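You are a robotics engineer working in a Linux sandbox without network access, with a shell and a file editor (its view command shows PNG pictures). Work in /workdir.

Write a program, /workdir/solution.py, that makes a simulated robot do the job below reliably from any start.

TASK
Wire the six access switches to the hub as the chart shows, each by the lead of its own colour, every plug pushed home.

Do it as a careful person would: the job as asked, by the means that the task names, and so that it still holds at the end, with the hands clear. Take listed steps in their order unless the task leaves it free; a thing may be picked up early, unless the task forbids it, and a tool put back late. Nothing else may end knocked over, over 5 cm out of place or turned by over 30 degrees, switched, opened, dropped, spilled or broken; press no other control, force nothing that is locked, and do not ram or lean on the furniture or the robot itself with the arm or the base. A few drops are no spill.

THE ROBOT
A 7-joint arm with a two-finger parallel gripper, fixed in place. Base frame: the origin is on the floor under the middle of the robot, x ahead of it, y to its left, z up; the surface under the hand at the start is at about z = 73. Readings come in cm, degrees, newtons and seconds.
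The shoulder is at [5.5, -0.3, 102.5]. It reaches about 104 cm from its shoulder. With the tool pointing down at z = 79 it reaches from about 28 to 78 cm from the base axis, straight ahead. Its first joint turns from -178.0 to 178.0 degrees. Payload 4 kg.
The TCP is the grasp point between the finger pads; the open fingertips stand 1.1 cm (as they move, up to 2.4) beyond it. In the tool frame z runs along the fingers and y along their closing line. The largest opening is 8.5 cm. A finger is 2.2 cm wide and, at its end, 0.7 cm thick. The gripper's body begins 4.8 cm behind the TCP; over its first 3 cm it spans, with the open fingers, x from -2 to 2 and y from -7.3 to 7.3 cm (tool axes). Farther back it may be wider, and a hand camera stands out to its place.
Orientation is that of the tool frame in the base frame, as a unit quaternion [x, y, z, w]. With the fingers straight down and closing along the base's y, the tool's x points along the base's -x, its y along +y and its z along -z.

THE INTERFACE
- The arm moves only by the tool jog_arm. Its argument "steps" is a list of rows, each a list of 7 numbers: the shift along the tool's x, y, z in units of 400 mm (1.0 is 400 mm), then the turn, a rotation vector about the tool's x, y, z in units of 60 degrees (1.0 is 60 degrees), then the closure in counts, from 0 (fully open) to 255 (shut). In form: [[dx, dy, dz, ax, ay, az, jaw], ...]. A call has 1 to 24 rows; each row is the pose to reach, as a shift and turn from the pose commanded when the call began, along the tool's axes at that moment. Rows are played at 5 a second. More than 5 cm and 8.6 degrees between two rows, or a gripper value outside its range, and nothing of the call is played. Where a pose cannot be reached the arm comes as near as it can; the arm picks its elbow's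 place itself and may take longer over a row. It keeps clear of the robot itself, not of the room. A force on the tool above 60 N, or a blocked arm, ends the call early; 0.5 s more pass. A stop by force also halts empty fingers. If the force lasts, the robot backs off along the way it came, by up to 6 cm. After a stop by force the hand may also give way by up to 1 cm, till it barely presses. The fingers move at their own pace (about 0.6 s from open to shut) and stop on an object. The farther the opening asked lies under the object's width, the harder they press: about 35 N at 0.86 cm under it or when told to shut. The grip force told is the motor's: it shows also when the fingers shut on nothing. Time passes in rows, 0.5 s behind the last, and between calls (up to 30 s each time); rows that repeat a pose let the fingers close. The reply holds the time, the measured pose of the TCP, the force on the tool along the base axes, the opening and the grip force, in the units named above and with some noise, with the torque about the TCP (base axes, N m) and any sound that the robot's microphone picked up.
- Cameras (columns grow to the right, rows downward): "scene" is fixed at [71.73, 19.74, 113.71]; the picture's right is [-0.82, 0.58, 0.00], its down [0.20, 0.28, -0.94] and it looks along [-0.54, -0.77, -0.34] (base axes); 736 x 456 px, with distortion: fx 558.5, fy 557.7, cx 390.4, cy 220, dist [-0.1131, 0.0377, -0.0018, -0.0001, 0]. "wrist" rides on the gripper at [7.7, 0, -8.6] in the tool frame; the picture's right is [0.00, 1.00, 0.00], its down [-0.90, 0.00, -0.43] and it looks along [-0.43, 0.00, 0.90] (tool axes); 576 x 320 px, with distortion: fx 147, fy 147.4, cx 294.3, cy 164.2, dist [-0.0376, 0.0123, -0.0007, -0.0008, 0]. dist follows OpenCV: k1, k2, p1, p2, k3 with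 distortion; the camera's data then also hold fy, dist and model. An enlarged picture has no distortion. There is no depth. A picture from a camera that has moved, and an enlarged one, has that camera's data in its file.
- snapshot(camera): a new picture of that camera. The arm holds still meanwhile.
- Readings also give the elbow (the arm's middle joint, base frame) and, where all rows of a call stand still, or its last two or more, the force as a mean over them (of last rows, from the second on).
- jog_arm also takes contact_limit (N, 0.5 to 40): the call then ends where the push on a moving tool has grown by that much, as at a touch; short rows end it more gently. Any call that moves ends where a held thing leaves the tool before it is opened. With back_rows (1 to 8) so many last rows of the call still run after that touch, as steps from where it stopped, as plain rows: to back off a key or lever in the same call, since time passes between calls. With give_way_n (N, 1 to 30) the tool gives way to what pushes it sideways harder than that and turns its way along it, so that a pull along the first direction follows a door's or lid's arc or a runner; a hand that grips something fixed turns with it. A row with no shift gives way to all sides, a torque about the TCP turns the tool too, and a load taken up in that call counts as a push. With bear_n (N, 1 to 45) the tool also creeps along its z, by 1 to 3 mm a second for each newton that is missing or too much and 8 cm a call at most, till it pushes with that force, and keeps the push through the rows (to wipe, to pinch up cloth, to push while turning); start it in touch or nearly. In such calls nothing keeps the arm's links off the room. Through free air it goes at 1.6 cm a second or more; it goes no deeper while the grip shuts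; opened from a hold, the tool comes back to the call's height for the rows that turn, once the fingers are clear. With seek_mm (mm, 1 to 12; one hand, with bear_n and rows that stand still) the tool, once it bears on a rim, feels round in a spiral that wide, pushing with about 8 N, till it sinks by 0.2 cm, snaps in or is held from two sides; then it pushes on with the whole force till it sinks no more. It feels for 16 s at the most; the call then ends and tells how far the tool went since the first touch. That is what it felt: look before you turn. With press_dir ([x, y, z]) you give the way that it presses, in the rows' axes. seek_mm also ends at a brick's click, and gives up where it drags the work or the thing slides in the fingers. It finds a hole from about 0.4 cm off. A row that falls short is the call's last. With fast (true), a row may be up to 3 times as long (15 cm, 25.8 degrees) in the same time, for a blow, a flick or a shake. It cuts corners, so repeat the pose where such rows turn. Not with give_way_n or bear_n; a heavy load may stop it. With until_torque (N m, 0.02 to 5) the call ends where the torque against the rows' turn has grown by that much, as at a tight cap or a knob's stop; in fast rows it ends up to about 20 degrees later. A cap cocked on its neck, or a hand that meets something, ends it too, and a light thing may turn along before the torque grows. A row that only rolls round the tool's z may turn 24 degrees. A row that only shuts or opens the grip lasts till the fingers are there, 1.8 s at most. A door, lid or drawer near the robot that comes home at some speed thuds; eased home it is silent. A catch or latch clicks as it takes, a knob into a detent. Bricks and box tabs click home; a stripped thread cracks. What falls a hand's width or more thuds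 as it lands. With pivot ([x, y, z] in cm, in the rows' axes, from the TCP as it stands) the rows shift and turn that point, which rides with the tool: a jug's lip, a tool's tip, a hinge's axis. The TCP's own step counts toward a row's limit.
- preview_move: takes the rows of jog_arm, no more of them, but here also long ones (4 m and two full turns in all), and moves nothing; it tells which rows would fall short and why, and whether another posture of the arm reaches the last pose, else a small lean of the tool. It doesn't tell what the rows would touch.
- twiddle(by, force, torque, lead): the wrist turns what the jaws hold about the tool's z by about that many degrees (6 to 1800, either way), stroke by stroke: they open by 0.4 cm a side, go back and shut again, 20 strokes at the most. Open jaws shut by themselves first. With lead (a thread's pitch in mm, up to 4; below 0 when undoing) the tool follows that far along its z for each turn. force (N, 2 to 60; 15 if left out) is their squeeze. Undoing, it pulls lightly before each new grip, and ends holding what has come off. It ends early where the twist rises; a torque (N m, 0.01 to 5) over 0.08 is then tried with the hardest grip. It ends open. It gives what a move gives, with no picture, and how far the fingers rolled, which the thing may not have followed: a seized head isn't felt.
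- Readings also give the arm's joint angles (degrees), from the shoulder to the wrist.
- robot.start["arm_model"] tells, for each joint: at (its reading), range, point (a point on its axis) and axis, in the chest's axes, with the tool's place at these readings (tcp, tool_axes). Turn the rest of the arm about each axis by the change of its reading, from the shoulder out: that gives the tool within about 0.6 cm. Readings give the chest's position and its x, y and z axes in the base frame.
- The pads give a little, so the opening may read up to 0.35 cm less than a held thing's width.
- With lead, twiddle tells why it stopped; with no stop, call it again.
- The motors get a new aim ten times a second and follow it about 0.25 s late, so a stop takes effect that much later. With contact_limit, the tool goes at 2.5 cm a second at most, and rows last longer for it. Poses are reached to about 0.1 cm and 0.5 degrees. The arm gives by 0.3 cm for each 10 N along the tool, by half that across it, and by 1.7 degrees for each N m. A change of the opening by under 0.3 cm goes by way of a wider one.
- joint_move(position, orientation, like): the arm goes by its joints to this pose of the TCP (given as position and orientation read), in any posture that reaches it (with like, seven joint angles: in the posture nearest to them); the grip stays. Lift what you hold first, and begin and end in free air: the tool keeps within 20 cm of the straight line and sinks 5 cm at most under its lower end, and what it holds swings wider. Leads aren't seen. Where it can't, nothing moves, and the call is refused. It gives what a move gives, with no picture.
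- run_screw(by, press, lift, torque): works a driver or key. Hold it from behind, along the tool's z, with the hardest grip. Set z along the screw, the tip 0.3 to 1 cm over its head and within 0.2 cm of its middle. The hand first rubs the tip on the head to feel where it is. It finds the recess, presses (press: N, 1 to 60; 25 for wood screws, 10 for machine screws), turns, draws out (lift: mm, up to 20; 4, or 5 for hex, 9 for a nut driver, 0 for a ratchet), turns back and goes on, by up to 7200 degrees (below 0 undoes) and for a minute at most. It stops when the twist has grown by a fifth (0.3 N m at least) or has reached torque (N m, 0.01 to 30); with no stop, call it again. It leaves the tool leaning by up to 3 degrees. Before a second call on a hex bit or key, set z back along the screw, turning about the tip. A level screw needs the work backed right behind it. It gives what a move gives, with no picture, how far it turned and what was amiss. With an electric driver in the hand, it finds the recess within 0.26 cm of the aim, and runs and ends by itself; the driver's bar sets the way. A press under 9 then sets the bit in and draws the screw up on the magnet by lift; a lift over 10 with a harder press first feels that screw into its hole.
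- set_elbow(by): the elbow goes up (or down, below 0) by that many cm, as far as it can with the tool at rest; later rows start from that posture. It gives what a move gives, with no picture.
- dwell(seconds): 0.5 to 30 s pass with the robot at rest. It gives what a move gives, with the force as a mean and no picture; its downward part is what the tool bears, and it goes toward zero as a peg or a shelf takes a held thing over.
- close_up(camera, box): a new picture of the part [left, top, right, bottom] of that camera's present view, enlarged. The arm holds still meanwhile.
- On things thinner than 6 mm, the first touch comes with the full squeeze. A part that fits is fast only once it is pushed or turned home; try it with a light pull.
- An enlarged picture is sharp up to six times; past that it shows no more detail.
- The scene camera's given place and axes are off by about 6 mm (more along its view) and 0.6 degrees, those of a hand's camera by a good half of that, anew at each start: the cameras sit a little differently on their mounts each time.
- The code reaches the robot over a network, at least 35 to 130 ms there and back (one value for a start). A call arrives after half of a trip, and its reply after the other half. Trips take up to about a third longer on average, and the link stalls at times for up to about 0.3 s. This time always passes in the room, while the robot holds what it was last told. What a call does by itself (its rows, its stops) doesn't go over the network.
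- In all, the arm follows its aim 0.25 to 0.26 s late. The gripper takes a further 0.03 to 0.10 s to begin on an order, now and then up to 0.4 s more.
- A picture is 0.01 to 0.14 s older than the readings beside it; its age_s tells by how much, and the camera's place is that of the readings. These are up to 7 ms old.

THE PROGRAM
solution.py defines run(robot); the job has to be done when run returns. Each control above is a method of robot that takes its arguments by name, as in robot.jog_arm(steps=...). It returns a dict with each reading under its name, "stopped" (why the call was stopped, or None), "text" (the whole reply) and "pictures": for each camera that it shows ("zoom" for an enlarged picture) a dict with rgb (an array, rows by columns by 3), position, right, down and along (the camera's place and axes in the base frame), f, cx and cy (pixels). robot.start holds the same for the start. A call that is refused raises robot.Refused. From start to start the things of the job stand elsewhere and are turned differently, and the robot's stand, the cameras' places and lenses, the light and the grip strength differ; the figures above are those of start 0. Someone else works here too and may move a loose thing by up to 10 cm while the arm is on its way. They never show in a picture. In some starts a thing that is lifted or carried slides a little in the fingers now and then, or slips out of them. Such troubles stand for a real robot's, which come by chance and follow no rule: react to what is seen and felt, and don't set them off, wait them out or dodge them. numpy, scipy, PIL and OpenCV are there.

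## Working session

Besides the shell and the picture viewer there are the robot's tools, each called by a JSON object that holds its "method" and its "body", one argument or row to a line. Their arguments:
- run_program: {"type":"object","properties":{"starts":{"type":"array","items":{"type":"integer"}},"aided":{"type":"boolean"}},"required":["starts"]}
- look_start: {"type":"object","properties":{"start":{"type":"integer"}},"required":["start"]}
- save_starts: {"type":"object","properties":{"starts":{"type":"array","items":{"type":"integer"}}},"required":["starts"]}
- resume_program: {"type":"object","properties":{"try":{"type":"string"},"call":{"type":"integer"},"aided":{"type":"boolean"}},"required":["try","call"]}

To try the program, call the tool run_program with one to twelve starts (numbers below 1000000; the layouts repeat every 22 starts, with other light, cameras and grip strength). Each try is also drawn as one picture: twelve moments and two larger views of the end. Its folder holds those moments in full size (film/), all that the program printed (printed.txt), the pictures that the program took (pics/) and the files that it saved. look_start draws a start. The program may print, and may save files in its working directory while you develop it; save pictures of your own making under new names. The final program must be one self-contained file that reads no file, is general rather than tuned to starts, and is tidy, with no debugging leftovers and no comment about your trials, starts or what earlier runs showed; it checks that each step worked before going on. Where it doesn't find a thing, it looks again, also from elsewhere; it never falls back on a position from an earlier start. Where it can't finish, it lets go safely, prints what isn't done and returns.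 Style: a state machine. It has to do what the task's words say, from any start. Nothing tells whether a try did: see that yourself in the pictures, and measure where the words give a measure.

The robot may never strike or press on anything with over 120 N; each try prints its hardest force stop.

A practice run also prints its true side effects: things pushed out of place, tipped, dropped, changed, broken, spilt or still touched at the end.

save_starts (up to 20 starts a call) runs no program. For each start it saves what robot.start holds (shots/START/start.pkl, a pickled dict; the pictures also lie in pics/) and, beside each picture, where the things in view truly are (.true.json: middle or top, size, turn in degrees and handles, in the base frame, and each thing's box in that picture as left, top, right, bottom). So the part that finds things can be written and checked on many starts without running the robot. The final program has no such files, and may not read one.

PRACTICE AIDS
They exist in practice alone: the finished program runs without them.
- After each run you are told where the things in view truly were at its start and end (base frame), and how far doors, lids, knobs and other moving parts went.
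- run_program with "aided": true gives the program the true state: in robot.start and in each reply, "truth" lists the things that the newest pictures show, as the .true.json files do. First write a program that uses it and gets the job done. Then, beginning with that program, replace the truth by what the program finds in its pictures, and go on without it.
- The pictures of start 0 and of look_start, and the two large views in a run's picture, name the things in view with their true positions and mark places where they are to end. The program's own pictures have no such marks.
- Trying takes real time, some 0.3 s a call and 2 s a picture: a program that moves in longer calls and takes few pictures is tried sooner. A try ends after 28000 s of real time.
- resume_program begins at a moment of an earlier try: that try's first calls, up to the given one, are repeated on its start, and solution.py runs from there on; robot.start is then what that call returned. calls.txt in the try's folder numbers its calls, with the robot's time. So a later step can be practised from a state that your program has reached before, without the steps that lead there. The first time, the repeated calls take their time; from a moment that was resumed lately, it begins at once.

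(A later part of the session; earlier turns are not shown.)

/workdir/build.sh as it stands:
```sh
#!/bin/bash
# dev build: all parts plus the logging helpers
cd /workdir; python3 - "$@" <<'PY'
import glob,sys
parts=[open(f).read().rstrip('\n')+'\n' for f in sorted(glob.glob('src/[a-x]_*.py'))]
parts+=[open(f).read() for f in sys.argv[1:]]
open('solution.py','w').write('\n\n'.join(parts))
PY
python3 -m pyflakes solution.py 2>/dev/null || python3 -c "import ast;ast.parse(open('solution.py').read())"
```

```bash
cd /workdir && cat src/f_room.py
```

```text
# ---------------------------------------------------------------- room for the hand

def hand_balls(width):
    """Balls that fill the hand at this opening: centres in the tool frame, radii, and which are fingertips."""
    half = width / 2
    finger = [(x, half + 0.35, z, 0.35) for x in (0.28, 0.82) for z in (2.1, 1.6, 1.05, 0.5)]
    finger += [(0.55, half + 0.7, -0.2, 0.7), (0.55, half + 0.75, -1.2, 0.75), (0.6, half + 1.2, -2.0, 0.85),
               (1.1, 0.7 * half + 0.9, -3.5, 1.0), (1.1, 0.4 * half + 1.2, -5.2, 1.0), (0.4, 4.6, -7.3, 1.5)]
    finger += [(0.4, y, z, 0.9) for y, z in np.linspace((half + 2.4, -2.7), (5.5 + 0.25 * half, -6.4), 5)]
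    balls = [(sx * x, sy * y, z, r) for x, y, z, r in finger for sx in (-1, 1) for sy in (-1, 1)]
    balls += [(0, y, -7.4, 2.2) for y in (-2.4, 0, 2.4)] + [(0, 0, z, 3.9) for z in (-11.5, -14)]
    balls += [(0, 0, z, 4.9) for z in range(-17, -38, -4)] + [(8, 0, -9.7, 2.0), (5.5, 0, -11, 1.3)]
    balls += [(-4.1, y, z, 1.6) for y in (-1.3, 0, 1.3) for z in (-9.7, -11.4)]
    balls += [(6, y, -15.5, 2.4) for y in (-3, 0, 3)]
    balls = np.array(balls, float)
    return balls[:, :3], balls[:, 3], balls[:, 3] < 0.5


def box_distance(points, low, high):
    return np.linalg.norm(np.maximum(np.maximum(np.subtract(low, points), np.subtract(points, high)), 0), axis=-1)


def post_distance(points, top, radius):
    offset = points - top
    return np.hypot(np.maximum(np.hypot(offset[..., 0], offset[..., 1]) - radius, 0), np.maximum(offset[..., 2], 0))


class Room:
    """What the hand has to keep off: the firm things, and the leads, which give way."""

    def __init__(self, bench, chart, taken, leads):
        self.bench, self.chart, self.taken = bench, chart, taken
        self.cables = leads.points
        self.trees = [cKDTree(points) for points in leads.points]
        self.top = max([bench.table_z, *(np.sort(points[:, 2])[-5] for points in leads.points if len(points) > 5)])

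    def clearance(self, points, but=None):
        """Distance to the hub, the switches, the chart and the standing plugs but the one in socket `but`."""
        bench = self.bench
        local = bench.local(points)
        folded = np.concatenate([np.abs(local[..., :1]), local[..., 1:]], -1)
        distances = [self.chart.clearance(points) - 0.4, box_distance(local, *HUB_BOX), box_distance(folded, *HUB_FEET)]
        for cap, socket in zip(bench.caps, bench.local(bench.sockets[6:])):
            distances.append(post_distance(points, cap, CAP_RADIUS + 0.5))
            distances.append(box_distance(local - socket, *BLOCK_BOX))
        for index in self.taken - {but}:
            top = bench.sockets[index] + (BARREL_LENGTH + RELIEF_LENGTH) * UP
            distances.append(post_distance(points, top, BARREL_RADIUS))
        return np.min(distances, 0)

    def hand_clearance(self, poses, width, but=None):
        """The least gap between hand and firm things; the fingertips may come nearer, and touch the table."""
        centres, radii, tips = hand_balls(width)
        points = np.array([pose.to_base(centres) for pose in poses])
        gaps = self.clearance(points, but) - radii + 0.2 * tips
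        return min(gaps.min(), (points[..., 2] - radii)[:, ~tips].min() - self.bench.table_z)

    def lead_distance(self, points, but=None):
        return np.min([tree.query(points, distance_upper_bound=8)[0].clip(max=8)
                       for colour, tree in enumerate(self.trees) if colour != but], 0)

    def brush(self, poses, width, but=None):
        """How deep the hand dips into leads other than the one of colour `but`, summed over these poses."""
        centres, radii, _ = hand_balls(width)
        points = np.array([pose.to_base(centres) for pose in poses])
        return np.maximum(radii - self.lead_distance(points, but), 0).max(1).sum()

    def pinch_gap(self, pose, width, but):
        """The gap between other leads and the space that the fingertips sweep as they come down and shut."""
        span = np.linspace(-width / 2 - 0.7, width / 2 + 0.7, 9)
        points = pose.to_base([(x, y, z) for x in (-1.0, -0.35, 0.35, 1.0) for y in span for z in (2.3, 1.6, 0.9)])
        return self.lead_distance(points, but).min()


# ---------------------------------------------------------------- planning

def plan_route(arm, chart, goal, height):
    """Waypoints up to `height`, across and down to a pose, eased to stay within reach and off the chart."""
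    ends = (arm.pose, goal)
    lifted = [pose.shifted(np.clip(height - pose.place[2], 0, 5) * UP) for pose in ends]
    high = [pose.shifted(max(height - pose.place[2], 0) * UP) for pose in ends]
    centres, radii, _ = hand_balls(arm.width)
    changes = np.array(list(product((0, -15, 15, -30, 30, -45, 45), (0, -4, -9, 5))))
    sizes = changes / (45, 10)
    steps = ((sizes[:, None] - sizes) ** 2).sum(2)
    totals, routes = steps[0], [[lifted[0]]] * len(changes)
    for straight in [high[0], *path_through(high, 12, 25)]:
        poses = [Pose(straight.place + out * level(arm.bearing(straight.place)), straight.yaw, straight.tilt + lean)
                 for lean, out in changes]
        costs = np.array([30 * max(arm.strain(pose) - 0.6, 0) ** 2 + max(abs(pose.tilt) - 55, 0) for pose in poses])
        if chart:
            gaps = chart.clearance(np.array([pose.to_base(centres) for pose in poses])) - radii
            costs += 3 * np.maximum(2.5 - gaps.min(1), 0)
        through = totals[:, None] + 0.5 * steps
        routes = [routes[before] + [pose] for before, pose in zip(through.argmin(0), poses)]
        totals = through.min(0) + costs + 0.1 * steps[0]
    return routes[(totals + steps[0]).argmin()] + [lifted[1], goal]


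@dataclass
class Grasp:
    """A pose of the hand, its opening, how hard it is to get there, and the plug as it will sit in the tool frame."""
    pose: Pose
    width: float
    cost: float
    held: Plug = None


def tip_corner(tilt):
    """The fingertips' lower corner in the tool frame."""
    return FINGER_CORNER * [np.clip(tilt / 20, -1, 1), 1, 1]


def reach_cost(arm, room, pose, width, colour):
    """What it takes to bring the open fingers down to a pose on a lead; inf if they can't get there."""
    descent = [pose.shifted(height * UP) for height in (0, 1.5, 4, 8)]
    strain = max(arm.strain(pose), arm.strain(descent[-1]))
    if strain >= 1:
        return np.inf
    firm = room.hand_clearance(descent, width)
    gap = room.pinch_gap(pose, width, colour) if firm > 0.3 else 0
    if gap < 0.12:
        return np.inf
    return 2 * strain ** 2 + max(0.8 - firm, 0) + 8 * max(0.45 - gap, 0) + 0.3 * room.brush(descent, width, colour)


def plan_grasp(arm, room, plug):
    """The best way to take a loose plug so that it can be plugged in, or None.

    The fingers lie at `angle` to the plug, their lower corner `behind` its face and flush with its underside.
    They may come `skew` to it, as they turn it into line when they shut.
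    """
    def choice_cost(choice):
        skew, angle, behind, play = choice
        return abs(skew) / 20 + abs(angle - 40) / 15 + abs(behind - 2.1) + 0.6 * (1.4 - play)

    best = None
    for choice in sorted(product((0, 12, -12, 24, -24, 36, -36), (40, 46, 33), (2.1, 1.8, 2.35), (1.4, 0.9, 0.55)),
                         key=choice_cost):
        if best and choice_cost(choice) > best.cost - 0.1:
            break
        skew, angle, behind, play = choice
        yaw, tilt = heading(plug.way) + skew, 90 + plug.pitch - angle
        width = (2 * BARREL_RADIUS + 2.2 * abs(np.sin(np.radians(skew)))) / np.cos(np.radians(skew)) + play
        held = Plug(plug.colour, np.zeros(3), turn([0, 1, 0], angle) @ UP)
        held.face = FINGER_CORNER + behind * held.way + BARREL_RADIUS * np.cross([0, 1, 0], held.way)
        axes = tool_axes(yaw, tilt)
        place = plug.at(-behind) - axes @ held.at(-behind)
        place[2] += max(room.bench.table_z - (place + axes @ tip_corner(tilt))[2], 0)
        pose = arm.facing(place, yaw, tilt)
        cost = choice_cost(choice) + reach_cost(arm, room, pose, width, plug.colour)
        if cost < (best.cost if best else np.inf):
            best = Grasp(pose, width, cost, held)
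    return best


def plan_pinch(arm, room, colour, line, tried):
    """The best way to take a lead by its cable near the start of `line`, or None; `tried` are places to shun."""
    lengths = np.r_[0, np.cumsum(np.linalg.norm(np.diff(line, axis=0), axis=1))]
    best = None
    for index in range(1, len(line) - 1):
        point, way = line[index], unit(line[index - 1] - line[index + 1])
        if abs(way[2]) > 0.75 or room.clearance(point) < 0.3:
            continue
        base = lengths[index] / 5 + 3 * sum(np.linalg.norm(point - place) < 2 for place in tried)
        for skew, tilt, width, flip in product((0, 25, -25, 45, -45), (25, 45, 0, -25), (2.2, 1.3), (0, 180)):
            cost = base + abs(skew) / 30 + abs(tilt - 25) / 60 + 0.5 * (2.2 - width) + flip / 360
            if best and cost > best.cost - 0.1:
                continue
            yaw, width = heading(way) + skew + flip, width + abs(skew) / 30
            corner = np.r_[point[:2], max(point[2] - 0.9, room.bench.table_z)]
            pose = arm.facing(corner - tool_axes(yaw, tilt) @ tip_corner(tilt), yaw, tilt)
            cost += reach_cost(arm, room, pose, width, colour)
            if cost < (best.cost if best else np.inf):
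                ahead = min(lengths[index], 6) + RELIEF_LENGTH + BARREL_LENGTH
                along = level(yaw + flip)
                best = Grasp(pose, width, cost, Plug(colour, corner + 0.4 * UP + ahead * along, along).seen_from(pose))
    return best


def plan_laying(arm, room, held, anchor):
    """Where to lay a held plug so that it is easy to take again, or None; `anchor` is its lead's other end."""
    bench, now = room.bench, held.carried_to(arm)
    tilt = float(np.clip(wrap(90 * np.sign(held.way[0]) - np.degrees(np.arctan2(held.way[0], held.way[2]))), -30, 50))
    options = []
    for across, away, lean in product(range(-36, 37, 4), range(10, 27, 2), (0, 30, -30, 150, -150, 180)):
        way = level(heading(bench.across) + lean)
        plug = Plug(held.colour, bench.point(across, away, BARREL_RADIUS) + way * BARREL_LENGTH / 2, way)
        cost = np.linalg.norm(plug.middle - now.middle) / 30 + abs(away - 16) / 10 + abs(way @ bench.away)
        cost += 1 - way[:2] @ unit(now.way[:2])
        if anchor is not None:
            span = plug.tail - anchor
            cost += 2 * (1 - unit(span) @ way) + abs(np.linalg.norm(span) - 26) / 8
            if np.linalg.norm(span) > CABLE_LENGTH - 9:
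                continue
        room_around = room.lead_distance(plug.at(np.arange(-6.0, 2.0)), held.colour).min()
        options.append((cost + 2 * max(2.5 - room_around, 0), plug))
    for _, plug in sorted(options, key=lambda option: option[0])[:60]:
        yaw = heading(plug.way) + (180 if held.way[0] < 0 else 0)
        place = plug.middle - tool_axes(yaw, tilt) @ held.middle
        lowest = (np.array([tip_corner(tilt), held.face, held.at(-BARREL_LENGTH)]) @ tool_axes(yaw, tilt)[2]) \
            - [0, BARREL_RADIUS, BARREL_RADIUS]
        pose = arm.facing(np.r_[place[:2], bench.table_z - lowest.min()], yaw, tilt)
        if reach_cost(arm, room, pose, 3.0, held.colour) < 2:
            grasp = plan_grasp(arm, room, plug)
            if grasp and grasp.cost < 2:
                return pose
    return None


def plugging_pose(arm, socket, held, yaw):
    """The hand that has the plug `held` (in the tool frame) home in the socket."""
    tilt = -float(np.degrees(np.arctan2(held.way[0], held.way[2])))
    return arm.facing(socket - tool_axes(yaw, tilt) @ held.face, yaw, tilt)


def plan_plugging(arm, room, index, held, easy_yaw):
    """Ways to stand over a socket with a plug, the best first; the cable is least twisted at `easy_yaw`."""
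    options = []
    for lean in range(-180, 180, 15):
        pose = plugging_pose(arm, room.bench.sockets[index], held, heading(room.bench.away) + lean)
        sweep = [pose.shifted(height * UP) for height in (0, 2, 5)]
        sweep += [pose.shifted(-back * pose.axes[:, 2]) for back in (2, 5)]
        strain = max(arm.strain(step) for step in sweep)
        firm = room.hand_clearance(sweep, RELEASE_WIDTH, but=index) if strain < 1 else 0
        if firm > 0.3:
            cost = 2 * strain ** 2 + (lean / 90) ** 2 + abs(pose.yaw - easy_yaw) / 120 + max(1.0 - firm, 0) \
                + 0.25 * room.brush(sweep, RELEASE_WIDTH, held.colour)
            options.append(Grasp(pose, RELEASE_WIDTH, cost, held))
    return sorted(options, key=lambda option: option.cost)
```

```bash
cd /workdir && cat src/g_job.py src/x_dev.py; cat t12.py
```

```text
# ---------------------------------------------------------------- the job

class State(Enum):
    FIND_ROW = auto()
    MEASURE_SOCKETS = auto()
    READ_CHART = auto()
    SURVEY = auto()
    CHOOSE = auto()
    PICK = auto()
    PINCH = auto()
    CARRY = auto()
    INSERT = auto()
    RELEASE = auto()
    PUT_DOWN = auto()
    PARK = auto()
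    DONE = auto()


# Where the pin is tried, along and across the hand's lean; the camera tells the first less well.
DABS = ((0, 0), (0.17, 0), (-0.17, 0), (0, 0.16), (0, -0.16), (0.34, 0), (-0.34, 0), (0.2, 0.16), (-0.2, -0.16),
        (0.2, -0.16), (-0.2, 0.16), (0.51, 0), (-0.51, 0))


def row_frame(caps, shoulder):
    """The middle of a row of caps, its direction, and the direction away from the robot."""
    points = np.array(list(caps.values()))
    middle = points.mean(0)
    across = np.linalg.svd(points - middle)[2][0]
    away = np.cross(UP, across)
    sign = np.sign(away @ (middle - shoulder))
    return middle, sign * across, sign * away


class Job:
    """Each state is a method of the same name that returns the next state."""

    def __init__(self, robot):
        self.robot, self.arm = robot, Arm(robot)
        self.scene = View(robot.start["pictures"]["scene"])
        self.bench = self.chart = self.leads = self.room = None
        self.home = {}
        self.setbacks = Counter()
        self.plug = self.socket = self.grasp = self.held = self.berth = None
        self.pinched = []
        self.rounds = 0

    def run(self, state=State.FIND_ROW):
        while state is not State.DONE:
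            log("STATE", state.name, clock(self.arm))
            state = getattr(self, state.name.lower())()

    # ------------------------------------------------------------ getting to know the bench

    def find_row(self):
        arm = self.arm
        arm.go(Pose(np.r_[arm.pose.place[:2], TABLE_Z + 33], arm.pose.yaw, 0))
        caps = find_caps(self.scene, TABLE_Z)
        for yaw, tilt, distance in ((0, 10, 38), (0, 0, 44), (25, 18, 40), (-25, 18, 40), (0, 25, 42)):
            if len(caps) < 2:
                caps = self.scan_for_caps()
            if len(caps) < 2:
                break
            middle, _, away = row_frame(caps, arm.shoulder)
            arm.go(arm.aimed_at(middle, heading(away) + yaw, tilt, distance))
            arm.raise_elbow()
            caps = in_line({**caps, **find_caps(arm.snapshot(), TABLE_Z)})
            if len(caps) == len(COLOURS):
                self.bench = self.rough_bench(caps, yaw, tilt)
                if self.bench:
                    return State.MEASURE_SOCKETS
        print("The switches and the hub were not found.")
        return State.PARK

    def scan_for_caps(self):
        arm, caps = self.arm, {}
        for bearing in (arm.bearing(arm.pose.place) + swing for swing in (0, -35, 35, 70)):
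            place = np.r_[(arm.shoulder + 38 * level(bearing))[:2], TABLE_Z + 36]
            arm.go(arm.facing(place, bearing, 10))
            caps = max(caps, in_line({**caps, **find_caps(arm.snapshot(), TABLE_Z)}), key=len)
        return caps

    def rough_bench(self, caps, yaw, tilt):
        arm = self.arm
        middle, across, away = row_frame(caps, arm.shoulder)
        arm.go(arm.aimed_at(middle, heading(away) + yaw, tilt, 33))
        view = arm.close_up(box_around([middle - 12 * across, middle + 12 * across], 5))
        hub = find_hub(view, middle + (HUB_HEIGHT - CAP_HEIGHT) * UP, across)
        if hub is None:
            return None
        sockets = {}
        for side in (-1, 1):
            group = {colour: cap for colour, cap in caps.items() if side * (cap - middle) @ across > 0}
            view = arm.close_up(box_around(list(group.values()), 7))
            for colour, cap in group.items():
                guess = cap + CAP_TO_SOCKET * away + (BLOCK_HEIGHT - CAP_HEIGHT) * UP
                found = find_socket(view, guess, colour, 2.5)
                sockets[colour] = guess if found is None else found
        return Bench([*hub, *(sockets[colour] for colour in range(len(COLOURS)))])

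    def measure_sockets(self):
        arm, bench = self.arm, self.bench
        order = np.argsort(bench.local(bench.sockets)[:, 0])
        groups = [order[:3], order[3:9], order[9:]]
        spread = 15 * self.setbacks["sockets"]
        for group, yaw, tilt in ((0, 0, 0), (0, 70, 15), (1, 80, -10), (1, 0, -12), (2, 10, 0), (2, -75, 15),
                                 (1, -90, 30)):
            pose = arm.aimed_at(bench.sockets[groups[group]].mean(0), heading(bench.away) + yaw + spread, tilt, 23)
            if arm.can_follow(pose) and arm.go(pose, pose):
                for sockets in (bench.sockets[group] for group in groups):
                    wide = arm.wide_view()
                    if wide.sees(sockets.mean(0), 20) and unit(wide.place - sockets.mean(0))[2] > 0.55:
                        bench.look(arm.close_up(box_around(sockets, 2)), 1.2)
        if len(bench.sightings) >= 25:
            arm.mount, misses = bench.adjust(arm.mount)
            log("calib", len(misses), misses.mean(), misses.max(), [bench.times_seen(k) for k in range(12)])
            log("sockets", bench.sockets.tolist())
            log("mount", arm.mount.tolist())
            if np.median(misses) < 0.04:
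                return State.READ_CHART
        self.setbacks["sockets"] += 1
        if self.setbacks["sockets"] < 3:
            return State.FIND_ROW
        print("The sockets could not be measured.")
        return State.PARK

    def read_chart(self):
        arm, bench = self.arm, self.bench
        box = [bench.point(x, y, z) for x in (-36, 26) for y, z in ((28, 0), (46, 24))]
        for yaw, tilt, distance in ((0, 50, 42), (20, 45, 38), (-20, 45, 38), (0, 35, 45)):
            arm.go(arm.aimed_at(bench.point(-5, 38, 13), heading(bench.away) + yaw, tilt, distance))
            self.chart = read_chart(arm.close_up(box), bench) \
                or read_chart(View(zoom_on(self.robot, "scene", self.scene, box)), bench)
            if self.chart:
                log("chart", [*map(float, self.chart.foot), heading(self.chart.across)])
                log("wiring", self.chart.wiring)
                return State.SURVEY
        print("The chart could not be read.")
        return State.PARK

    # ------------------------------------------------------------ deciding

    def open_sockets(self, colour):
        return [index for index in (6 + colour, self.chart.wiring[colour]) if index not in self.home]

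    def survey(self):
        arm, bench = self.arm, self.bench
        yaw = heading(bench.away)
        stations = [arm.facing(bench.point(across, away, 39) - tool_axes(yaw, tilt) @ arm.lens_place, yaw, tilt)
                    for across, away, tilt in ((-17, 4, 14), (0, 22, -4), (15, 4, 14))]
        if np.linalg.norm(stations[2].place - arm.pose.place) < np.linalg.norm(stations[0].place - arm.pose.place):
            stations.reverse()
        views = []
        for station in stations:
            self.travel(station)
            views.append(arm.mosaic([bench.point(x, y) for x in (-46, 46) for y in (-13, 35)]))
        keep_survey(self, views)
        self.leads = Leads(views, bench, self.chart)
        self.room = Room(bench, self.chart, set(self.home), self.leads)
        return State.CHOOSE

    def loose_plugs(self, colour):
        standing = [self.bench.sockets[index] for index, own in self.home.items() if own == colour]
        return [plug for plug in self.leads.plugs[colour]
                if all(distance_to_segment(plug.middle, socket, socket + 3 * UP) > 1.0 for socket in standing)]

    def anchor(self, colour, plug=None):
        """Where the other end of a lead is held by a socket, or None."""
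        for index, own in self.home.items():
            if own == colour:
                return self.bench.sockets[index] + (BARREL_LENGTH + RELIEF_LENGTH) * UP
        return None

    def choose(self):
        arm, bench, room = self.arm, self.bench, self.room
        self.rounds += 1
        if len(self.home) == len(bench.sockets):
            return State.PARK
        if self.rounds > 26:
            return State.PARK
        options = []
        for colour in range(len(COLOURS)):
            sockets = self.open_sockets(colour)
            if not sockets or not len(room.cables[colour]):
                continue
            order = 0.05 * np.mean(np.abs(bench.local(room.cables[colour])[:, 1])) + 1.5 * self.setbacks[colour] \
                - 3 * (len(sockets) == 1)
            plugs = [laid_flat(plug, bench.table_z, 0.35) for plug in self.loose_plugs(colour)][:len(sockets)]
            grasps = [plan_grasp(arm, room, plug) for plug in plugs]
            for plug, grasp in zip(plugs, grasps):
                log("  plug", COLOURS[colour], bench.local(plug.middle).round(1), round(wrap(heading(plug.way) - heading(bench.across))), round(plug.pitch), round(plug.score, 2), grasp and (round(float(grasp.width), 1), round(float(grasp.cost), 2)))
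                if grasp:
                    outward = np.sign(bench.local(bench.sockets[sockets[0]])[0]) * bench.across
                    to_hub = len(sockets) == 2 and (plug.middle - room.cables[colour].mean(0)) @ outward < 0
                    options.append((order + grasp.cost + 0.7 * to_hub, State.PICK, plug, sockets[int(to_hub)], grasp))
            if not any(grasps):
                pinch = self.plan_shift(colour, plugs)
                log("  pinch", COLOURS[colour], pinch and (bench.local(pinch.pose.place).round(1), round(float(pinch.cost), 2)))
                if pinch:
                    options.append((order + pinch.cost + 5, State.PINCH, pinch.held, None, pinch))
        if not options:
            self.setbacks["survey"] += 1
            return State.SURVEY if self.setbacks["survey"] < 3 else State.PARK
        _, state, self.plug, self.socket, self.grasp = min(options, key=lambda option: option[0])
        log("chosen", state.name, COLOURS[self.plug.colour], bench.local(self.grasp.pose.place).round(1), "to", self.socket, "cost", round(self.grasp.cost, 2))
        return state

    def plan_shift(self, colour, plugs):
        """A way to take a lead by its cable near a loose end, to lay that end somewhere better."""
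        points, anchor = self.room.cables[colour], self.anchor(colour)
        lines = [trace_cable(points[distance_to_segment(points, plug.face, plug.tail) > 1.0], plug.tail)
                 for plug in plugs]
        if not lines:
            lines = [trace_cable(points, points[0] if anchor is None else anchor, reverse=True)]
        pinches = [plan_pinch(self.arm, self.room, colour, line[:22], self.pinched) for line in lines if len(line) > 2]
        return min(filter(None, pinches), key=lambda pinch: pinch.cost, default=None)

    # ------------------------------------------------------------ moving a plug

    def travel(self, goal, height=None):
        """Goes up, across above the leads, and down to a pose."""
        arm = self.arm
        if height is None:
            height = max(self.bench.table_z + 14, self.room.top + 5 if self.room else 0)
        done = arm.go(*plan_route(arm, self.chart, goal, height))
        if not done:
            log("TRAVEL FAILED", arm.stopped, arm.pose, goal, arm.joints, arm.strain(arm.pose))
        return done

    def steer(self, pose, point, tolerance):
        """Goes to a pose, and trims it till this point of the tool frame is where it should be."""
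        arm = self.arm
        arm.go(pose, step=1.5)
        for count in range(10):
            miss = pose.to_base(point) - arm.to_base(point)
            if np.linalg.norm(miss * [1, 1, 0.4]) < tolerance:
                return True
            arm.go(arm.pose.shifted(0.8 * miss) if arm.is_at(pose, 1, 0.8) else pose)
        return np.linalg.norm(miss) < 3 * tolerance

    def setback(self, why):
        print(f"{COLOURS[self.plug.colour]} lead: {why}")
        self.setbacks[self.plug.colour] += 1

    def look_at_plug(self, plug, grasp):
        """The plug as two close views from either side of it show it, or None."""
        arm, room = self.arm, self.room
        over = grasp.pose.shifted(8 * UP - 4 * level(grasp.pose.yaw))
        poses = [over.shifted(aside * level(over.yaw + 90)) for aside in (-7, -3.5, 0, 3.5, 7)]
        poses = [pose for pose in poses if arm.strain(pose) < 1 and room.hand_clearance([pose], grasp.width) > 0.8]
        poses = sorted(poses[:1] + poses[-1:], key=lambda pose: np.linalg.norm(pose.place - arm.pose.place))
        views = []
        for pose in poses or [grasp.pose.shifted(8 * UP)]:
            if not (arm.go(pose) if views else self.travel(pose)):
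                return None
            views.append(arm.close_up(box_around([plug.face, plug.tail], 1.5)))
        found = fit_loose_plug(views, plug)
        log("refit", (found.middle - plug.middle).round(2), "z", round(found.middle[2] - self.bench.table_z, 2), "pitch", round(found.pitch, 1), "yaw", round(wrap(heading(found.way) - heading(plug.way)), 1), "fit", round(found.score, 2), len(poses))
        return laid_flat(found, self.bench.table_z, 0.17) if found.score > 0.55 else None

    def take(self, grasp):
        """Brings the open fingers down on a lead and shuts them; False if something is in their way."""
        arm = self.arm
        if abs(arm.width - grasp.width) > 0.15:
            arm.grip(grasp.width)
        arm.go(grasp.pose.shifted(8 * UP), grasp.pose.shifted(3 * UP), step=2.5)
        if self.steer(grasp.pose.shifted(1.3 * UP), FINGER_CORNER, 0.1):
            arm.go(arm.pose.shifted((grasp.pose.place[2] - arm.pose.place[2] - 0.03) * UP), step=0.3, limit=3)
        log("down", (arm.pose.place - grasp.pose.place).round(2), "w", arm.width, round(grasp.width, 1), "tilt", round(grasp.pose.tilt), arm.force, bool(arm.stopped))
        if arm.pose.place[2] > grasp.pose.place[2] + 0.25:
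            self.setback("something is in the fingers' way")
            return False
        arm.grip(0)
        return True

    def back_off(self, width):
        """Opens the fingers and draws them back."""
        arm = self.arm
        arm.grip(width)
        arm.go(arm.pose.shifted(5 * UP), step=1)
        return State.SURVEY

    def pick(self):
        arm = self.arm
        arm.jaw = arm.counts(self.grasp.width)
        plug = self.look_at_plug(self.plug, self.grasp)
        grasp = plug and plan_grasp(arm, self.room, plug)
        if grasp is None:
            self.setback("the plug is not as it was seen")
            return State.SURVEY
        if not self.take(grasp):
            return self.back_off(grasp.width)
        self.held = grasp.held
        if abs(arm.width - 2 * BARREL_RADIUS) > 0.2:
            self.setback("the fingers did not shut on the plug alone")
            return self.back_off(grasp.width)
        self.measure_hold()
        arm.go(arm.pose.shifted(4 * UP), step=1)
        return State.CARRY

    def pinch(self):
        arm, grasp = self.arm, self.grasp
        arm.jaw = arm.counts(grasp.width)
        self.pinched.append(grasp.pose.to_base(tip_corner(grasp.pose.tilt)))
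        if not self.travel(grasp.pose.shifted(8 * UP)) or not self.take(grasp):
            return self.back_off(grasp.width)
        log("pinched", arm.width)
        if arm.width < CABLE_RADIUS:
            self.setback("the fingers missed the cable")
            return self.back_off(grasp.width)
        self.held = grasp.held
        arm.go(arm.pose.shifted(4 * UP), step=1)
        return State.PUT_DOWN

    def measure_hold(self):
        """Measures how the plug sits in the fingers; False if it isn't seen there."""
        arm = self.arm
        guess = self.held.carried_to(arm)
        plug = fit_held_plug(arm.close_up([guess.at(2.3), guess.at(-4.3)]), guess, arm.axes[:, 1])
        change, normal = plug.at(PIN_LENGTH) - guess.at(PIN_LENGTH), np.cross(arm.axes[:, 1], guess.way)  # dev
        log("hold", "tip", np.round([change @ guess.way, change @ normal, change @ arm.axes[:, 1]], 2), "tilt", np.degrees([plug.way @ normal, plug.way @ arm.axes[:, 1]]).round(1), "fit", round(plug.score, 2), "w", arm.width)
        if plug.score > 0.5:
            self.held = plug.seen_from(arm)
        return plug.score > 0.5

    def carry(self):
        arm, room = self.arm, self.room
        options = plan_plugging(arm, room, self.socket, self.held, arm.pose.yaw)
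        height = self.bench.table_z + 16
        berth = next((option for option in options[:6] if arm.can_follow(
            *plan_route(arm, self.chart, option.pose.shifted(5 * UP), height), option.pose)), None)
        if berth is None:
            self.setback("there is no way to stand over its socket")
            return State.PUT_DOWN
        self.berth = berth.pose
        log("berth lean", round(wrap(berth.pose.yaw - heading(self.bench.away))), "cost", round(berth.cost, 2), "turn", round(berth.pose.yaw - arm.pose.yaw))
        arrived = self.travel(self.berth.shifted(5 * UP), height)
        if arm.width < 2 * BARREL_RADIUS - 0.3:
            self.setback("the plug slipped out")
            return self.back_off(3.0)
        return State.INSERT if arrived else State.PUT_DOWN

    def gap(self):
        """How far the held plug's face is above its socket."""
        return self.held.carried_to(self.arm).face[2] - self.bench.sockets[self.socket, 2]

    def find_hole(self):
        """Dabs the pin on the socket, then around it, till it sinks in."""
        arm, socket, yaw = self.arm, self.bench.sockets[self.socket], self.berth.yaw
        for ahead, aside in DABS:
            berth = plugging_pose(arm, socket + ahead * level(yaw) + aside * level(yaw + 90), self.held, yaw)
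            tip = self.held.at(PIN_LENGTH)
            berth = berth.shifted(berth.to_base(self.held.face) - berth.to_base(tip) + 0.3 * UP)
            self.steer(berth, tip, 0.05)
            arm.press(6, 8)
            log("dab", ahead, aside, round(self.gap(), 2), ((arm.to_base(tip) - socket) @ np.array([level(yaw), level(yaw + 90)]).T).round(2), arm.force)
            if self.gap() < PIN_LENGTH - 0.35:
                return True
            arm.go(arm.pose.shifted(0.6 * UP))
        return False

    def insert(self):
        arm = self.arm
        arm.heard = ""
        if not self.measure_hold():
            self.setback("the plug does not sit well in the fingers")
            return State.PUT_DOWN
        if self.find_hole():
            for force in (14, 22):
                arm.press(force, 8)
                log("push", round(self.gap(), 2), ((self.held.carried_to(arm).face - self.bench.sockets[self.socket]) @ np.array([level(self.berth.yaw), level(self.berth.yaw + 90)]).T).round(2), arm.force, arm.heard)
                if "snap" in arm.heard:
                    self.home[self.socket] = self.plug.colour
                    return State.RELEASE
        self.setback("the plug did not go in")
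        film(self, "failed")
        arm.go(arm.pose.shifted(4 * UP), step=1)
        self.measure_hold()
        return State.PUT_DOWN

    def release(self):
        arm = self.arm
        arm.grip(RELEASE_WIDTH)
        start = arm.pose.place  # dev
        free = arm.go(arm.pose.shifted(-6 * arm.axes[:, 2]), step=0.5, limit=5)
        log("released", free, round(np.linalg.norm(arm.pose.place - start), 2), arm.force, arm.stopped)
        film(self, "released")
        return State.SURVEY

    def put_down(self):
        arm = self.arm
        pose = plan_laying(arm, self.room, self.held, self.anchor(self.plug.colour))
        log("lay", pose and (self.bench.local(pose.place).round(1), round(wrap(pose.yaw - heading(self.bench.across))), round(pose.tilt)))
        if pose and self.travel(pose.shifted(2.5 * UP), self.bench.table_z + 12):
            arm.go(pose.shifted(0.1 * UP), step=0.4, limit=4)
        state = self.back_off(3.0)
        film(self, "laid")
        return state

    def park(self):
        arm = self.arm
        place = np.r_[(arm.shoulder + 45 * level(arm.bearing(arm.pose.place)))[:2], TABLE_Z + 30]
        arm.go(*plan_route(arm, self.chart, arm.facing(place, arm.bearing(place), 0), TABLE_Z + 24))
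        log("home", sorted(self.home))
        print(f"{len(self.home)} home")
        return State.DONE


def run(robot):
    Job(robot).run()
import pickle, time
np.set_printoptions(precision=3, suppress=True, linewidth=250)
_LOG = []
_N = [0]
_T0 = time.time()
def log(*a):
    _LOG.append(" ".join(str(x) for x in a))
    with open("log.txt", "a") as f: f.write(_LOG[-1] + "\n")
_print = print
def print(*a):
    log("PRINT", *a); _print(*a)
def clock(arm): return f"t={arm.reply.get('clock')} real={time.time()-_T0:.0f}"
def keep_survey(job, views):
    _N[0] += 1
    log("survey", _N[0])
    pickle.dump(dict(home=dict(job.home), views=[dict(jpg=cv2.imencode('.png', v.rgb[:, :, ::-1])[1], position=v.told_place, right=v.told_axes[0], down=v.told_axes[1], along=v.told_axes[2], f=v.focal[0], cx=v.centre[0], cy=v.centre[1]) for v in views]), open(f"survey{_N[0]:02d}.pkl", "wb"))
def film(job, tag):
    b = job.bench
    z = zoom_on(job.robot, "scene", job.scene, [b.point(x, y, z) for x in (-36, 36) for y in (-8, 22) for z in (0, 16)])
    cv2.imwrite(f"f{_N[0]:02d}_{tag}.png", z["rgb"][:, :, ::-1])
from dev import *
log=print
for run,n in (('011_start0',1),('011_start7',1),('011_start7',8)):
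    arm,b,ch,vs,home=state(run,n); t=time.time(); L=Leads(vs,b,ch); room=Room(b,ch,set(home),L); print('leads',time.time()-t)
    j=Job.__new__(Job); j.arm,j.bench,j.chart,j.leads,j.room,j.home=arm,b,ch,L,room,home; j.setbacks=Counter(); j.rounds=0; j.pinched=[]
    t=time.time(); j.choose(); print(time.time()-t)
    t=time.time(); r=plan_route(arm,ch,j.grasp.pose,89); print(time.time()-t,len(r))
    t=time.time(); g=j.plan_shift(2,j.loose_plugs(2)); print(time.time()-t,g and (b.local(g.pose.place),g.pose.yaw,g.pose.tilt,g.cost))
    if g:
        arm.pose=g.pose; arm.axes=g.pose.axes
        t=time.time(); p=plan_laying(arm,room,g.held,None); print(time.time()-t,p and (b.local(p.place),p.yaw,p.tilt))
```

```bash
cd /workdir && sed -i 's/^np.set_printoptions/def log(*a): print(*a)\nnp.set_printoptions/' dev.py && python3 t12.py; nproc; free -g; df -h . | tail -1
```

```text
leads 1.323319435119629
  plug red [18.8 16.4  0.5] -2 0 1.0 (2.5, 0.0)
  plug red [-27.5  17.3   0.5] 179 0 1.0 (2.5, 0.0)
  plug orange [-28.6   6.8   0.5] 178 0 1.0 (2.5, 0.43)
  plug orange [17.7  7.3  0.5] 1 0 1.0 (2.5, 2.91)
  plug yellow [-22.3  25.3   0.5] -175 0 1.0 (1.7, 5.08)
  plug yellow [24.1 27.5  0.5] -2 0 1.0 (4.4, 1.99)
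  plug green [-18.7  12.4   0.5] 167 0 1.0 (2.5, 0.0)
  plug green [27.  15.   0.5] 8 0 1.0 (2.5, 0.0)
  plug blue [37.9  8.7  0.5] -2 0 0.98 (2.5, 0.0)
  plug blue [-7.7 14.5  0.5] 159 0 0.95 (2.5, 0.0)
  plug purple [16.7 26.2  0.5] 2 0 1.0 (3.0, 3.83)
  plug purple [-29.5  23.2   0.5] -179 0 0.93 (2.5, 0.31)
chosen PICK blue [36.1  8.8  2.4] to 10 cost 0.0
0.8231000900268555
0.018608808517456055 8
1.2924621105194092 (array([18.699, 27.3  ,  2.64 ]), -104.23370579424812, 25, np.float64(2.3881790467681565))
0.3322789669036865 (array([32.14, 16.  ,  2.79]), -134.99559965527453, 25.0)
leads 1.135730266571045
  plug red [-30.7   8.6   0.6] -175 0 1.0 (2.5, 0.0)
  plug red [14.3 16.8  0.6] 22 0 1.0 (1.7, 1.73)
  plug orange [22.8 13.2  0.6] 6 0 1.0 (3.0, 3.11)
  plug orange [-23.2  13.4   0.6] -178 0 1.0 (2.5, 0.02)
  plug yellow [-29.8  29.7   0.6] 179 0 1.0 (3.6, 1.48)
  plug yellow [16.6 27.9  0.6] -2 0 1.0 (3.6, 1.38)
  plug green [-15.6   8.2   0.6] -177 0 1.0 (2.5, 2.46)
  plug green [30.5 12.8  0.6] 8 0 0.93 (2.5, 0.0)
  plug blue [-16.9  16.5   0.6] -177 0 1.0 (2.5, 1.16)
  plug blue [29.4 18.7  0.6] 3 0 1.0 (2.5, 0.54)
  plug purple [22.3 19.7  0.6] 3 0 1.0 (2.5, 4.08)
  plug purple [-23.9  20.1   0.6] 176 0 0.94 (2.5, 0.61)
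chosen PICK red [-28.9   8.8   2.4] to 6 cost 0.0
1.396303653717041
2
               total        used        free      shared  buff/cache   available
Mem:               3           0           3           0           0           3
Swap:              0           0           0
/dev/vda        252G  1.6G   80G   2% /Traceback (most recent call last):
  File "/workdir/t12.py", line 7, in <module>
    t=time.time(); r=plan_route(arm,ch,j.grasp.pose,89); print(time.time()-t,len(r))
                     ~~~~~~~~~~^^^^^^^^^^^^^^^^^^^^^^^^
  File "/workdir/src/f_room.py", line 93, in plan_route
    costs += 3 * np.maximum(2.5 - gaps.min(1), 0)
numpy._core._exceptions._UFuncOutputCastingError: Cannot cast ufunc 'add' output from dtype('float64') to dtype('int64') with casting rule 'same_kind'
```

```bash
cd /workdir && sed -i 's/max(arm.strain(pose) - 0.6, 0) \*\* 2 + max(abs(pose.tilt) - 55, 0) for pose in poses\])/max(arm.strain(pose) - 0.6, 0.0) ** 2 + max(abs(pose.tilt) - 55, 0) for pose in poses])/' src/f_room.py && python3 t12.py | tail -22 && ./build.sh
```

```text
  plug green [-15.6   8.2   0.6] -177 0 1.0 (2.5, 2.46)
  plug green [30.5 12.8  0.6] 8 0 0.93 (2.5, 0.0)
  plug blue [-16.9  16.5   0.6] -177 0 1.0 (2.5, 1.16)
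  plug blue [29.4 18.7  0.6] 3 0 1.0 (2.5, 0.54)
  plug purple [22.3 19.7  0.6] 3 0 1.0 (2.5, 4.08)
  plug purple [-23.9  20.1   0.6] 176 0 0.94 (2.5, 0.61)
chosen PICK red [-28.9   8.8   2.4] to 6 cost 0.0
1.4281902313232422
0.05277442932128906 14
0.13588666915893555 (array([10.755, 27.538,  2.475]), -108.04918600477654, 45, np.float64(1.640904124623676))
0.30413269996643066 (array([10.505, 24.   ,  2.625]), -134.97570194818078, 45.0)
leads 0.872391939163208
  plug yellow [-29.7  29.7   0.6] 180 0 1.0 (3.6, 1.52)
  plug yellow [16.5 27.9  0.6] -3 0 1.0 (3.6, 1.41)
  plug blue [-11.5  16.7   0.6] 151 0 1.0 (2.5, 0.0)
  plug purple [-23.9  20.1   0.6] 175 0 0.93 (2.5, 0.47)
  plug purple [22.3 19.7  0.6] 3 0 0.93 (2.5, 0.25)
chosen PICK blue [-9.9 15.8  2.4] to 2 cost 0.0
0.07956957817077637
0.036364078521728516 13
0.10653162002563477 (array([11.119, 27.56 ,  2.475]), -108.9442748215113, 45, np.float64(1.6253988859526234))
0.2731356620788574 (array([10.692, 16.   ,  2.625]), -134.97570194818078, 45.0)
```

{"method": "run_program", "body": {
  "starts": [0,6,7]
}}

```text
start 0: the program ran to its end; ended at 833 s after 813 calls; force stops 0; side effects: none; picture: runs/014_start0/film.png
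truly, at the start (base frame, cm): red lead middle [34.8, -52.7, 73.3]; red plug middle [51.7, -36.5, 73.5], turned 94.0 degrees; red plug middle [18.0, -68.9, 73.5], turned 115.0 degrees; yellow lead middle [37.9, -63.2, 73.3]; yellow plug middle [53.5, -45.8, 73.5], turned -42.0 degrees; yellow plug middle [22.1, -80.4, 73.5], turned 135.0 degrees; green lead middle [25.3, -55.2, 73.3]; green plug middle [42.0, -39.2, 73.5], turned -53.0 degrees; green plug middle [11.2, -73.7, 73.5], turned 102.0 degrees; blue lead middle [16.4, -61.4, 73.4]; blue plug middle [35.7, -48.6, 73.5], turned -66.0 degrees; blue plug middle [-1.0, -76.9, 73.5], turned 133.0 degrees; orange lead middle [28.6, -44.9, 73.3]; orange plug middle [45.0, -28.3, 73.5], turned 58.0 degrees; orange plug middle [12.3, -61.7, 73.5], turned 126.0 degrees; purple lead middle [41.9, -56.9, 73.3]
truly, at the end (base frame, cm): red lead middle [28.9, -29.9, 80.8]; red plug middle [43.5, -23.7, 76.2], turned -163.0 degrees; red plug middle [23.4, -40.2, 76.8], turned -27.0 degrees; yellow lead middle [28.9, -36.8, 87.5]; yellow plug middle [38.2, -29.0, 76.2], turned -134.0 degrees; yellow plug middle [18.6, -45.0, 76.7], turned -129.0 degrees; green lead middle [24.1, -47.2, 77.3]; green plug middle [32.9, -34.3, 76.2], turned 177.0 degrees; green plug middle [21.7, -66.3, 73.6], turned -37.0 degrees; blue lead middle [10.1, -46.9, 84.8]; blue plug middle [21.0, -42.6, 76.8], turned -148.0 degrees; blue plug middle [10.3, -56.9, 76.2], turned -6.0 degrees; orange lead middle [14.4, -56.1, 78.1]; orange plug middle [13.8, -49.8, 76.8], turned -161.0 degrees; orange plug middle [5.0, -62.2, 76.4], turned 48.0 degrees; purple lead middle [5.5, -57.5, 79.3]
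orange lead: there is no way to stand over its socket
green lead: the plug is not as it was seen
purple lead: the plug is not as it was seen
orange lead: the plug is not as it was seen
orange lead: the plug is not as it was seen
green lead: the plug is not as it was seen
orange lead: the plug is not as it was seen
orange lead: the plug is not as it was seen
purple lead: the plug is not as it was seen
yellow lead: the plug did not go in
yellow lead: the plug is not as it was seen
yellow lead: the plug is not as it was seen
green lead: the plug is not as it was seen
green lead: the plug is not as it was seen
11 home

start 6: the program ran to its end; ended at 1268 s after 1108 calls; force stops 0; side effects: none; picture: runs/014_start6/film.png
truly, at the start (base frame, cm): red lead middle [49.8, -32.8, 73.5]; red plug middle [50.4, -9.5, 73.5], turned -174.0 degrees; red plug middle [46.8, -55.9, 73.5], turned -14.0 degrees; yellow lead middle [62.8, -25.5, 73.3]; yellow plug middle [59.8, -2.3, 73.5], turned 8.0 degrees; yellow plug middle [65.6, -48.6, 73.5], turned -173.0 degrees; green lead middle [42.4, -26.3, 73.3]; green plug middle [41.5, -3.0, 73.5], turned 15.0 degrees; green plug middle [43.3, -49.6, 73.5], turned 165.0 degrees; blue lead middle [49.5, -44.2, 73.3]; blue plug middle [51.9, -21.0, 73.5], turned 141.0 degrees; blue plug middle [46.8, -67.4, 73.5], turned 3.0 degrees; orange lead middle [47.8, -24.8, 73.3]; orange plug middle [48.9, -1.6, 73.5], turned -1.0 degrees; orange plug middle [47.4, -48.0, 73.5], turned 177.0 degrees; purple lead middle [56.4, -41.5, 73.3]
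truly, at the end (base frame, cm): red lead middle [36.4, -15.1, 79.4]; red plug middle [37.5, -1.0, 76.2], turned -149.0 degrees; red plug middle [35.0, -26.9, 76.8], turned 38.0 degrees; yellow lead middle [33.6, -22.2, 86.7]; yellow plug middle [37.5, -8.5, 76.3], turned -138.0 degrees; yellow plug middle [35.0, -33.7, 76.8], turned -13.0 degrees; green lead middle [30.3, -20.0, 86.0]; green plug middle [37.5, -16.0, 76.3], turned -146.0 degrees; green plug middle [35.0, -23.5, 76.8], turned -33.0 degrees; blue lead middle [29.1, -40.6, 81.2]; blue plug middle [35.0, -30.3, 76.8], turned -147.0 degrees; blue plug middle [37.5, -48.0, 76.2], turned 33.0 degrees; orange lead middle [34.2, -43.0, 80.0]; orange plug middle [35.0, -40.5, 76.8], turned -149.0 degrees; orange plug middle [37.5, -55.5, 76.2], turned 121.0 degrees; purple lead middle [37.3, -49.6, 79.1]
purple lead: something is in the fingers' way
purple lead: the plug did not go in
purple lead: the plug did not go in
purple lead: the plug did not go in
purple lead: the plug is not as it was seen
purple lead: the plug did not go in
purple lead: the plug did not go in
purple lead: the plug did not go in
purple lead: the plug is not as it was seen
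purple lead: the plug does not sit well in the fingers
purple lead: the plug did not go in
purple lead: the plug is not as it was seen
purple lead: the plug did not go in
purple lead: the plug is not as it was seen
purple lead: the plug did not go in
11 home

start 7: the program crashed; ended at 223 s after 212 calls; force stops 0; side effects: sw red lead is still touched; picture: runs/014_start7/film.png
truly, at the start (base frame, cm): red lead middle [36.5, -49.4, 73.4]; red plug middle [51.3, -31.6, 73.5], turned 140.0 degrees; red plug middle [25.0, -69.5, 73.5], turned -23.0 degrees; yellow lead middle [48.3, -63.1, 73.3]; yellow plug middle [65.4, -47.2, 73.5], turned -47.0 degrees; yellow plug middle [31.2, -78.9, 73.5], turned 132.0 degrees; green lead middle [25.6, -60.1, 73.3]; green plug middle [40.3, -42.0, 73.5], turned -39.0 degrees; green plug middle [10.7, -78.2, 73.5], turned 140.0 degrees; blue lead middle [31.3, -64.2, 73.3]; blue plug middle [47.0, -46.9, 73.5], turned 61.0 degrees; blue plug middle [15.7, -81.5, 73.5], turned -31.0 degrees; orange lead middle [32.9, -56.7, 73.3]; orange plug middle [49.4, -40.3, 73.5], turned 132.0 degrees; orange plug middle [16.4, -73.0, 73.5], turned 138.0 degrees; purple lead middle [38.0, -60.9, 73.3]
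truly, at the end (base frame, cm): red lead middle [37.4, -43.2, 82.7]; red plug middle [46.6, -27.8, 76.3], turned 140.0 degrees; red plug middle [27.8, -44.2, 77.0], turned -94.0 degrees; yellow lead middle [48.3, -63.1, 73.3]; yellow plug middle [65.4, -47.2, 73.5], turned -47.0 degrees; yellow plug middle [31.2, -78.9, 73.5], turned 132.0 degrees; green lead middle [25.5, -60.0, 73.3]; green plug middle [40.4, -42.0, 73.5], turned 86.0 degrees; green plug middle [10.8, -78.2, 73.6], turned 98.0 degrees; blue lead middle [31.3, -64.2, 73.3]; blue plug middle [47.0, -46.9, 73.6], turned 103.0 degrees; blue plug middle [15.7, -81.5, 73.6], turned -32.0 degrees; orange lead middle [14.2, -51.5, 78.2]; orange plug middle [32.8, -42.5, 76.1], turned -83.0 degrees; orange plug middle [8.5, -65.8, 76.2], turned -154.0 degrees; purple lead middle [38.0, -60.9, 73.3]
green lead: the plug is not as it was seen
Traceback (most recent call last):
  File "solution.py", line 1557, in run
    Job(robot).run()
    ~~~~~~~~~~~~~~^^
  File "solution.py", line 1198, in run
    state = getattr(self, state.name.lower())()
  File "solution.py", line 1543, in put_down
    state = self.back_off(3.0)
  File "solution.py", line 1427, in back_off
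    arm.go(arm.pose.shifted(5 * UP), step=1)
    ~~~~~~^^^^^^^^^^^^^^^^^^^^^^^^^^^^^^^^^^
  File "solution.py", line 321, in go
    reply = self.note(self.robot.jog_arm(steps=self.rows(part), **options))
                      ~~~~~~~~~~~~~~~~~~^^^^^^^^^^^^^^^^^^^^^^^^^^^^^^^^^^
Refused: row 1 steps farther than a row can; nothing moved
```

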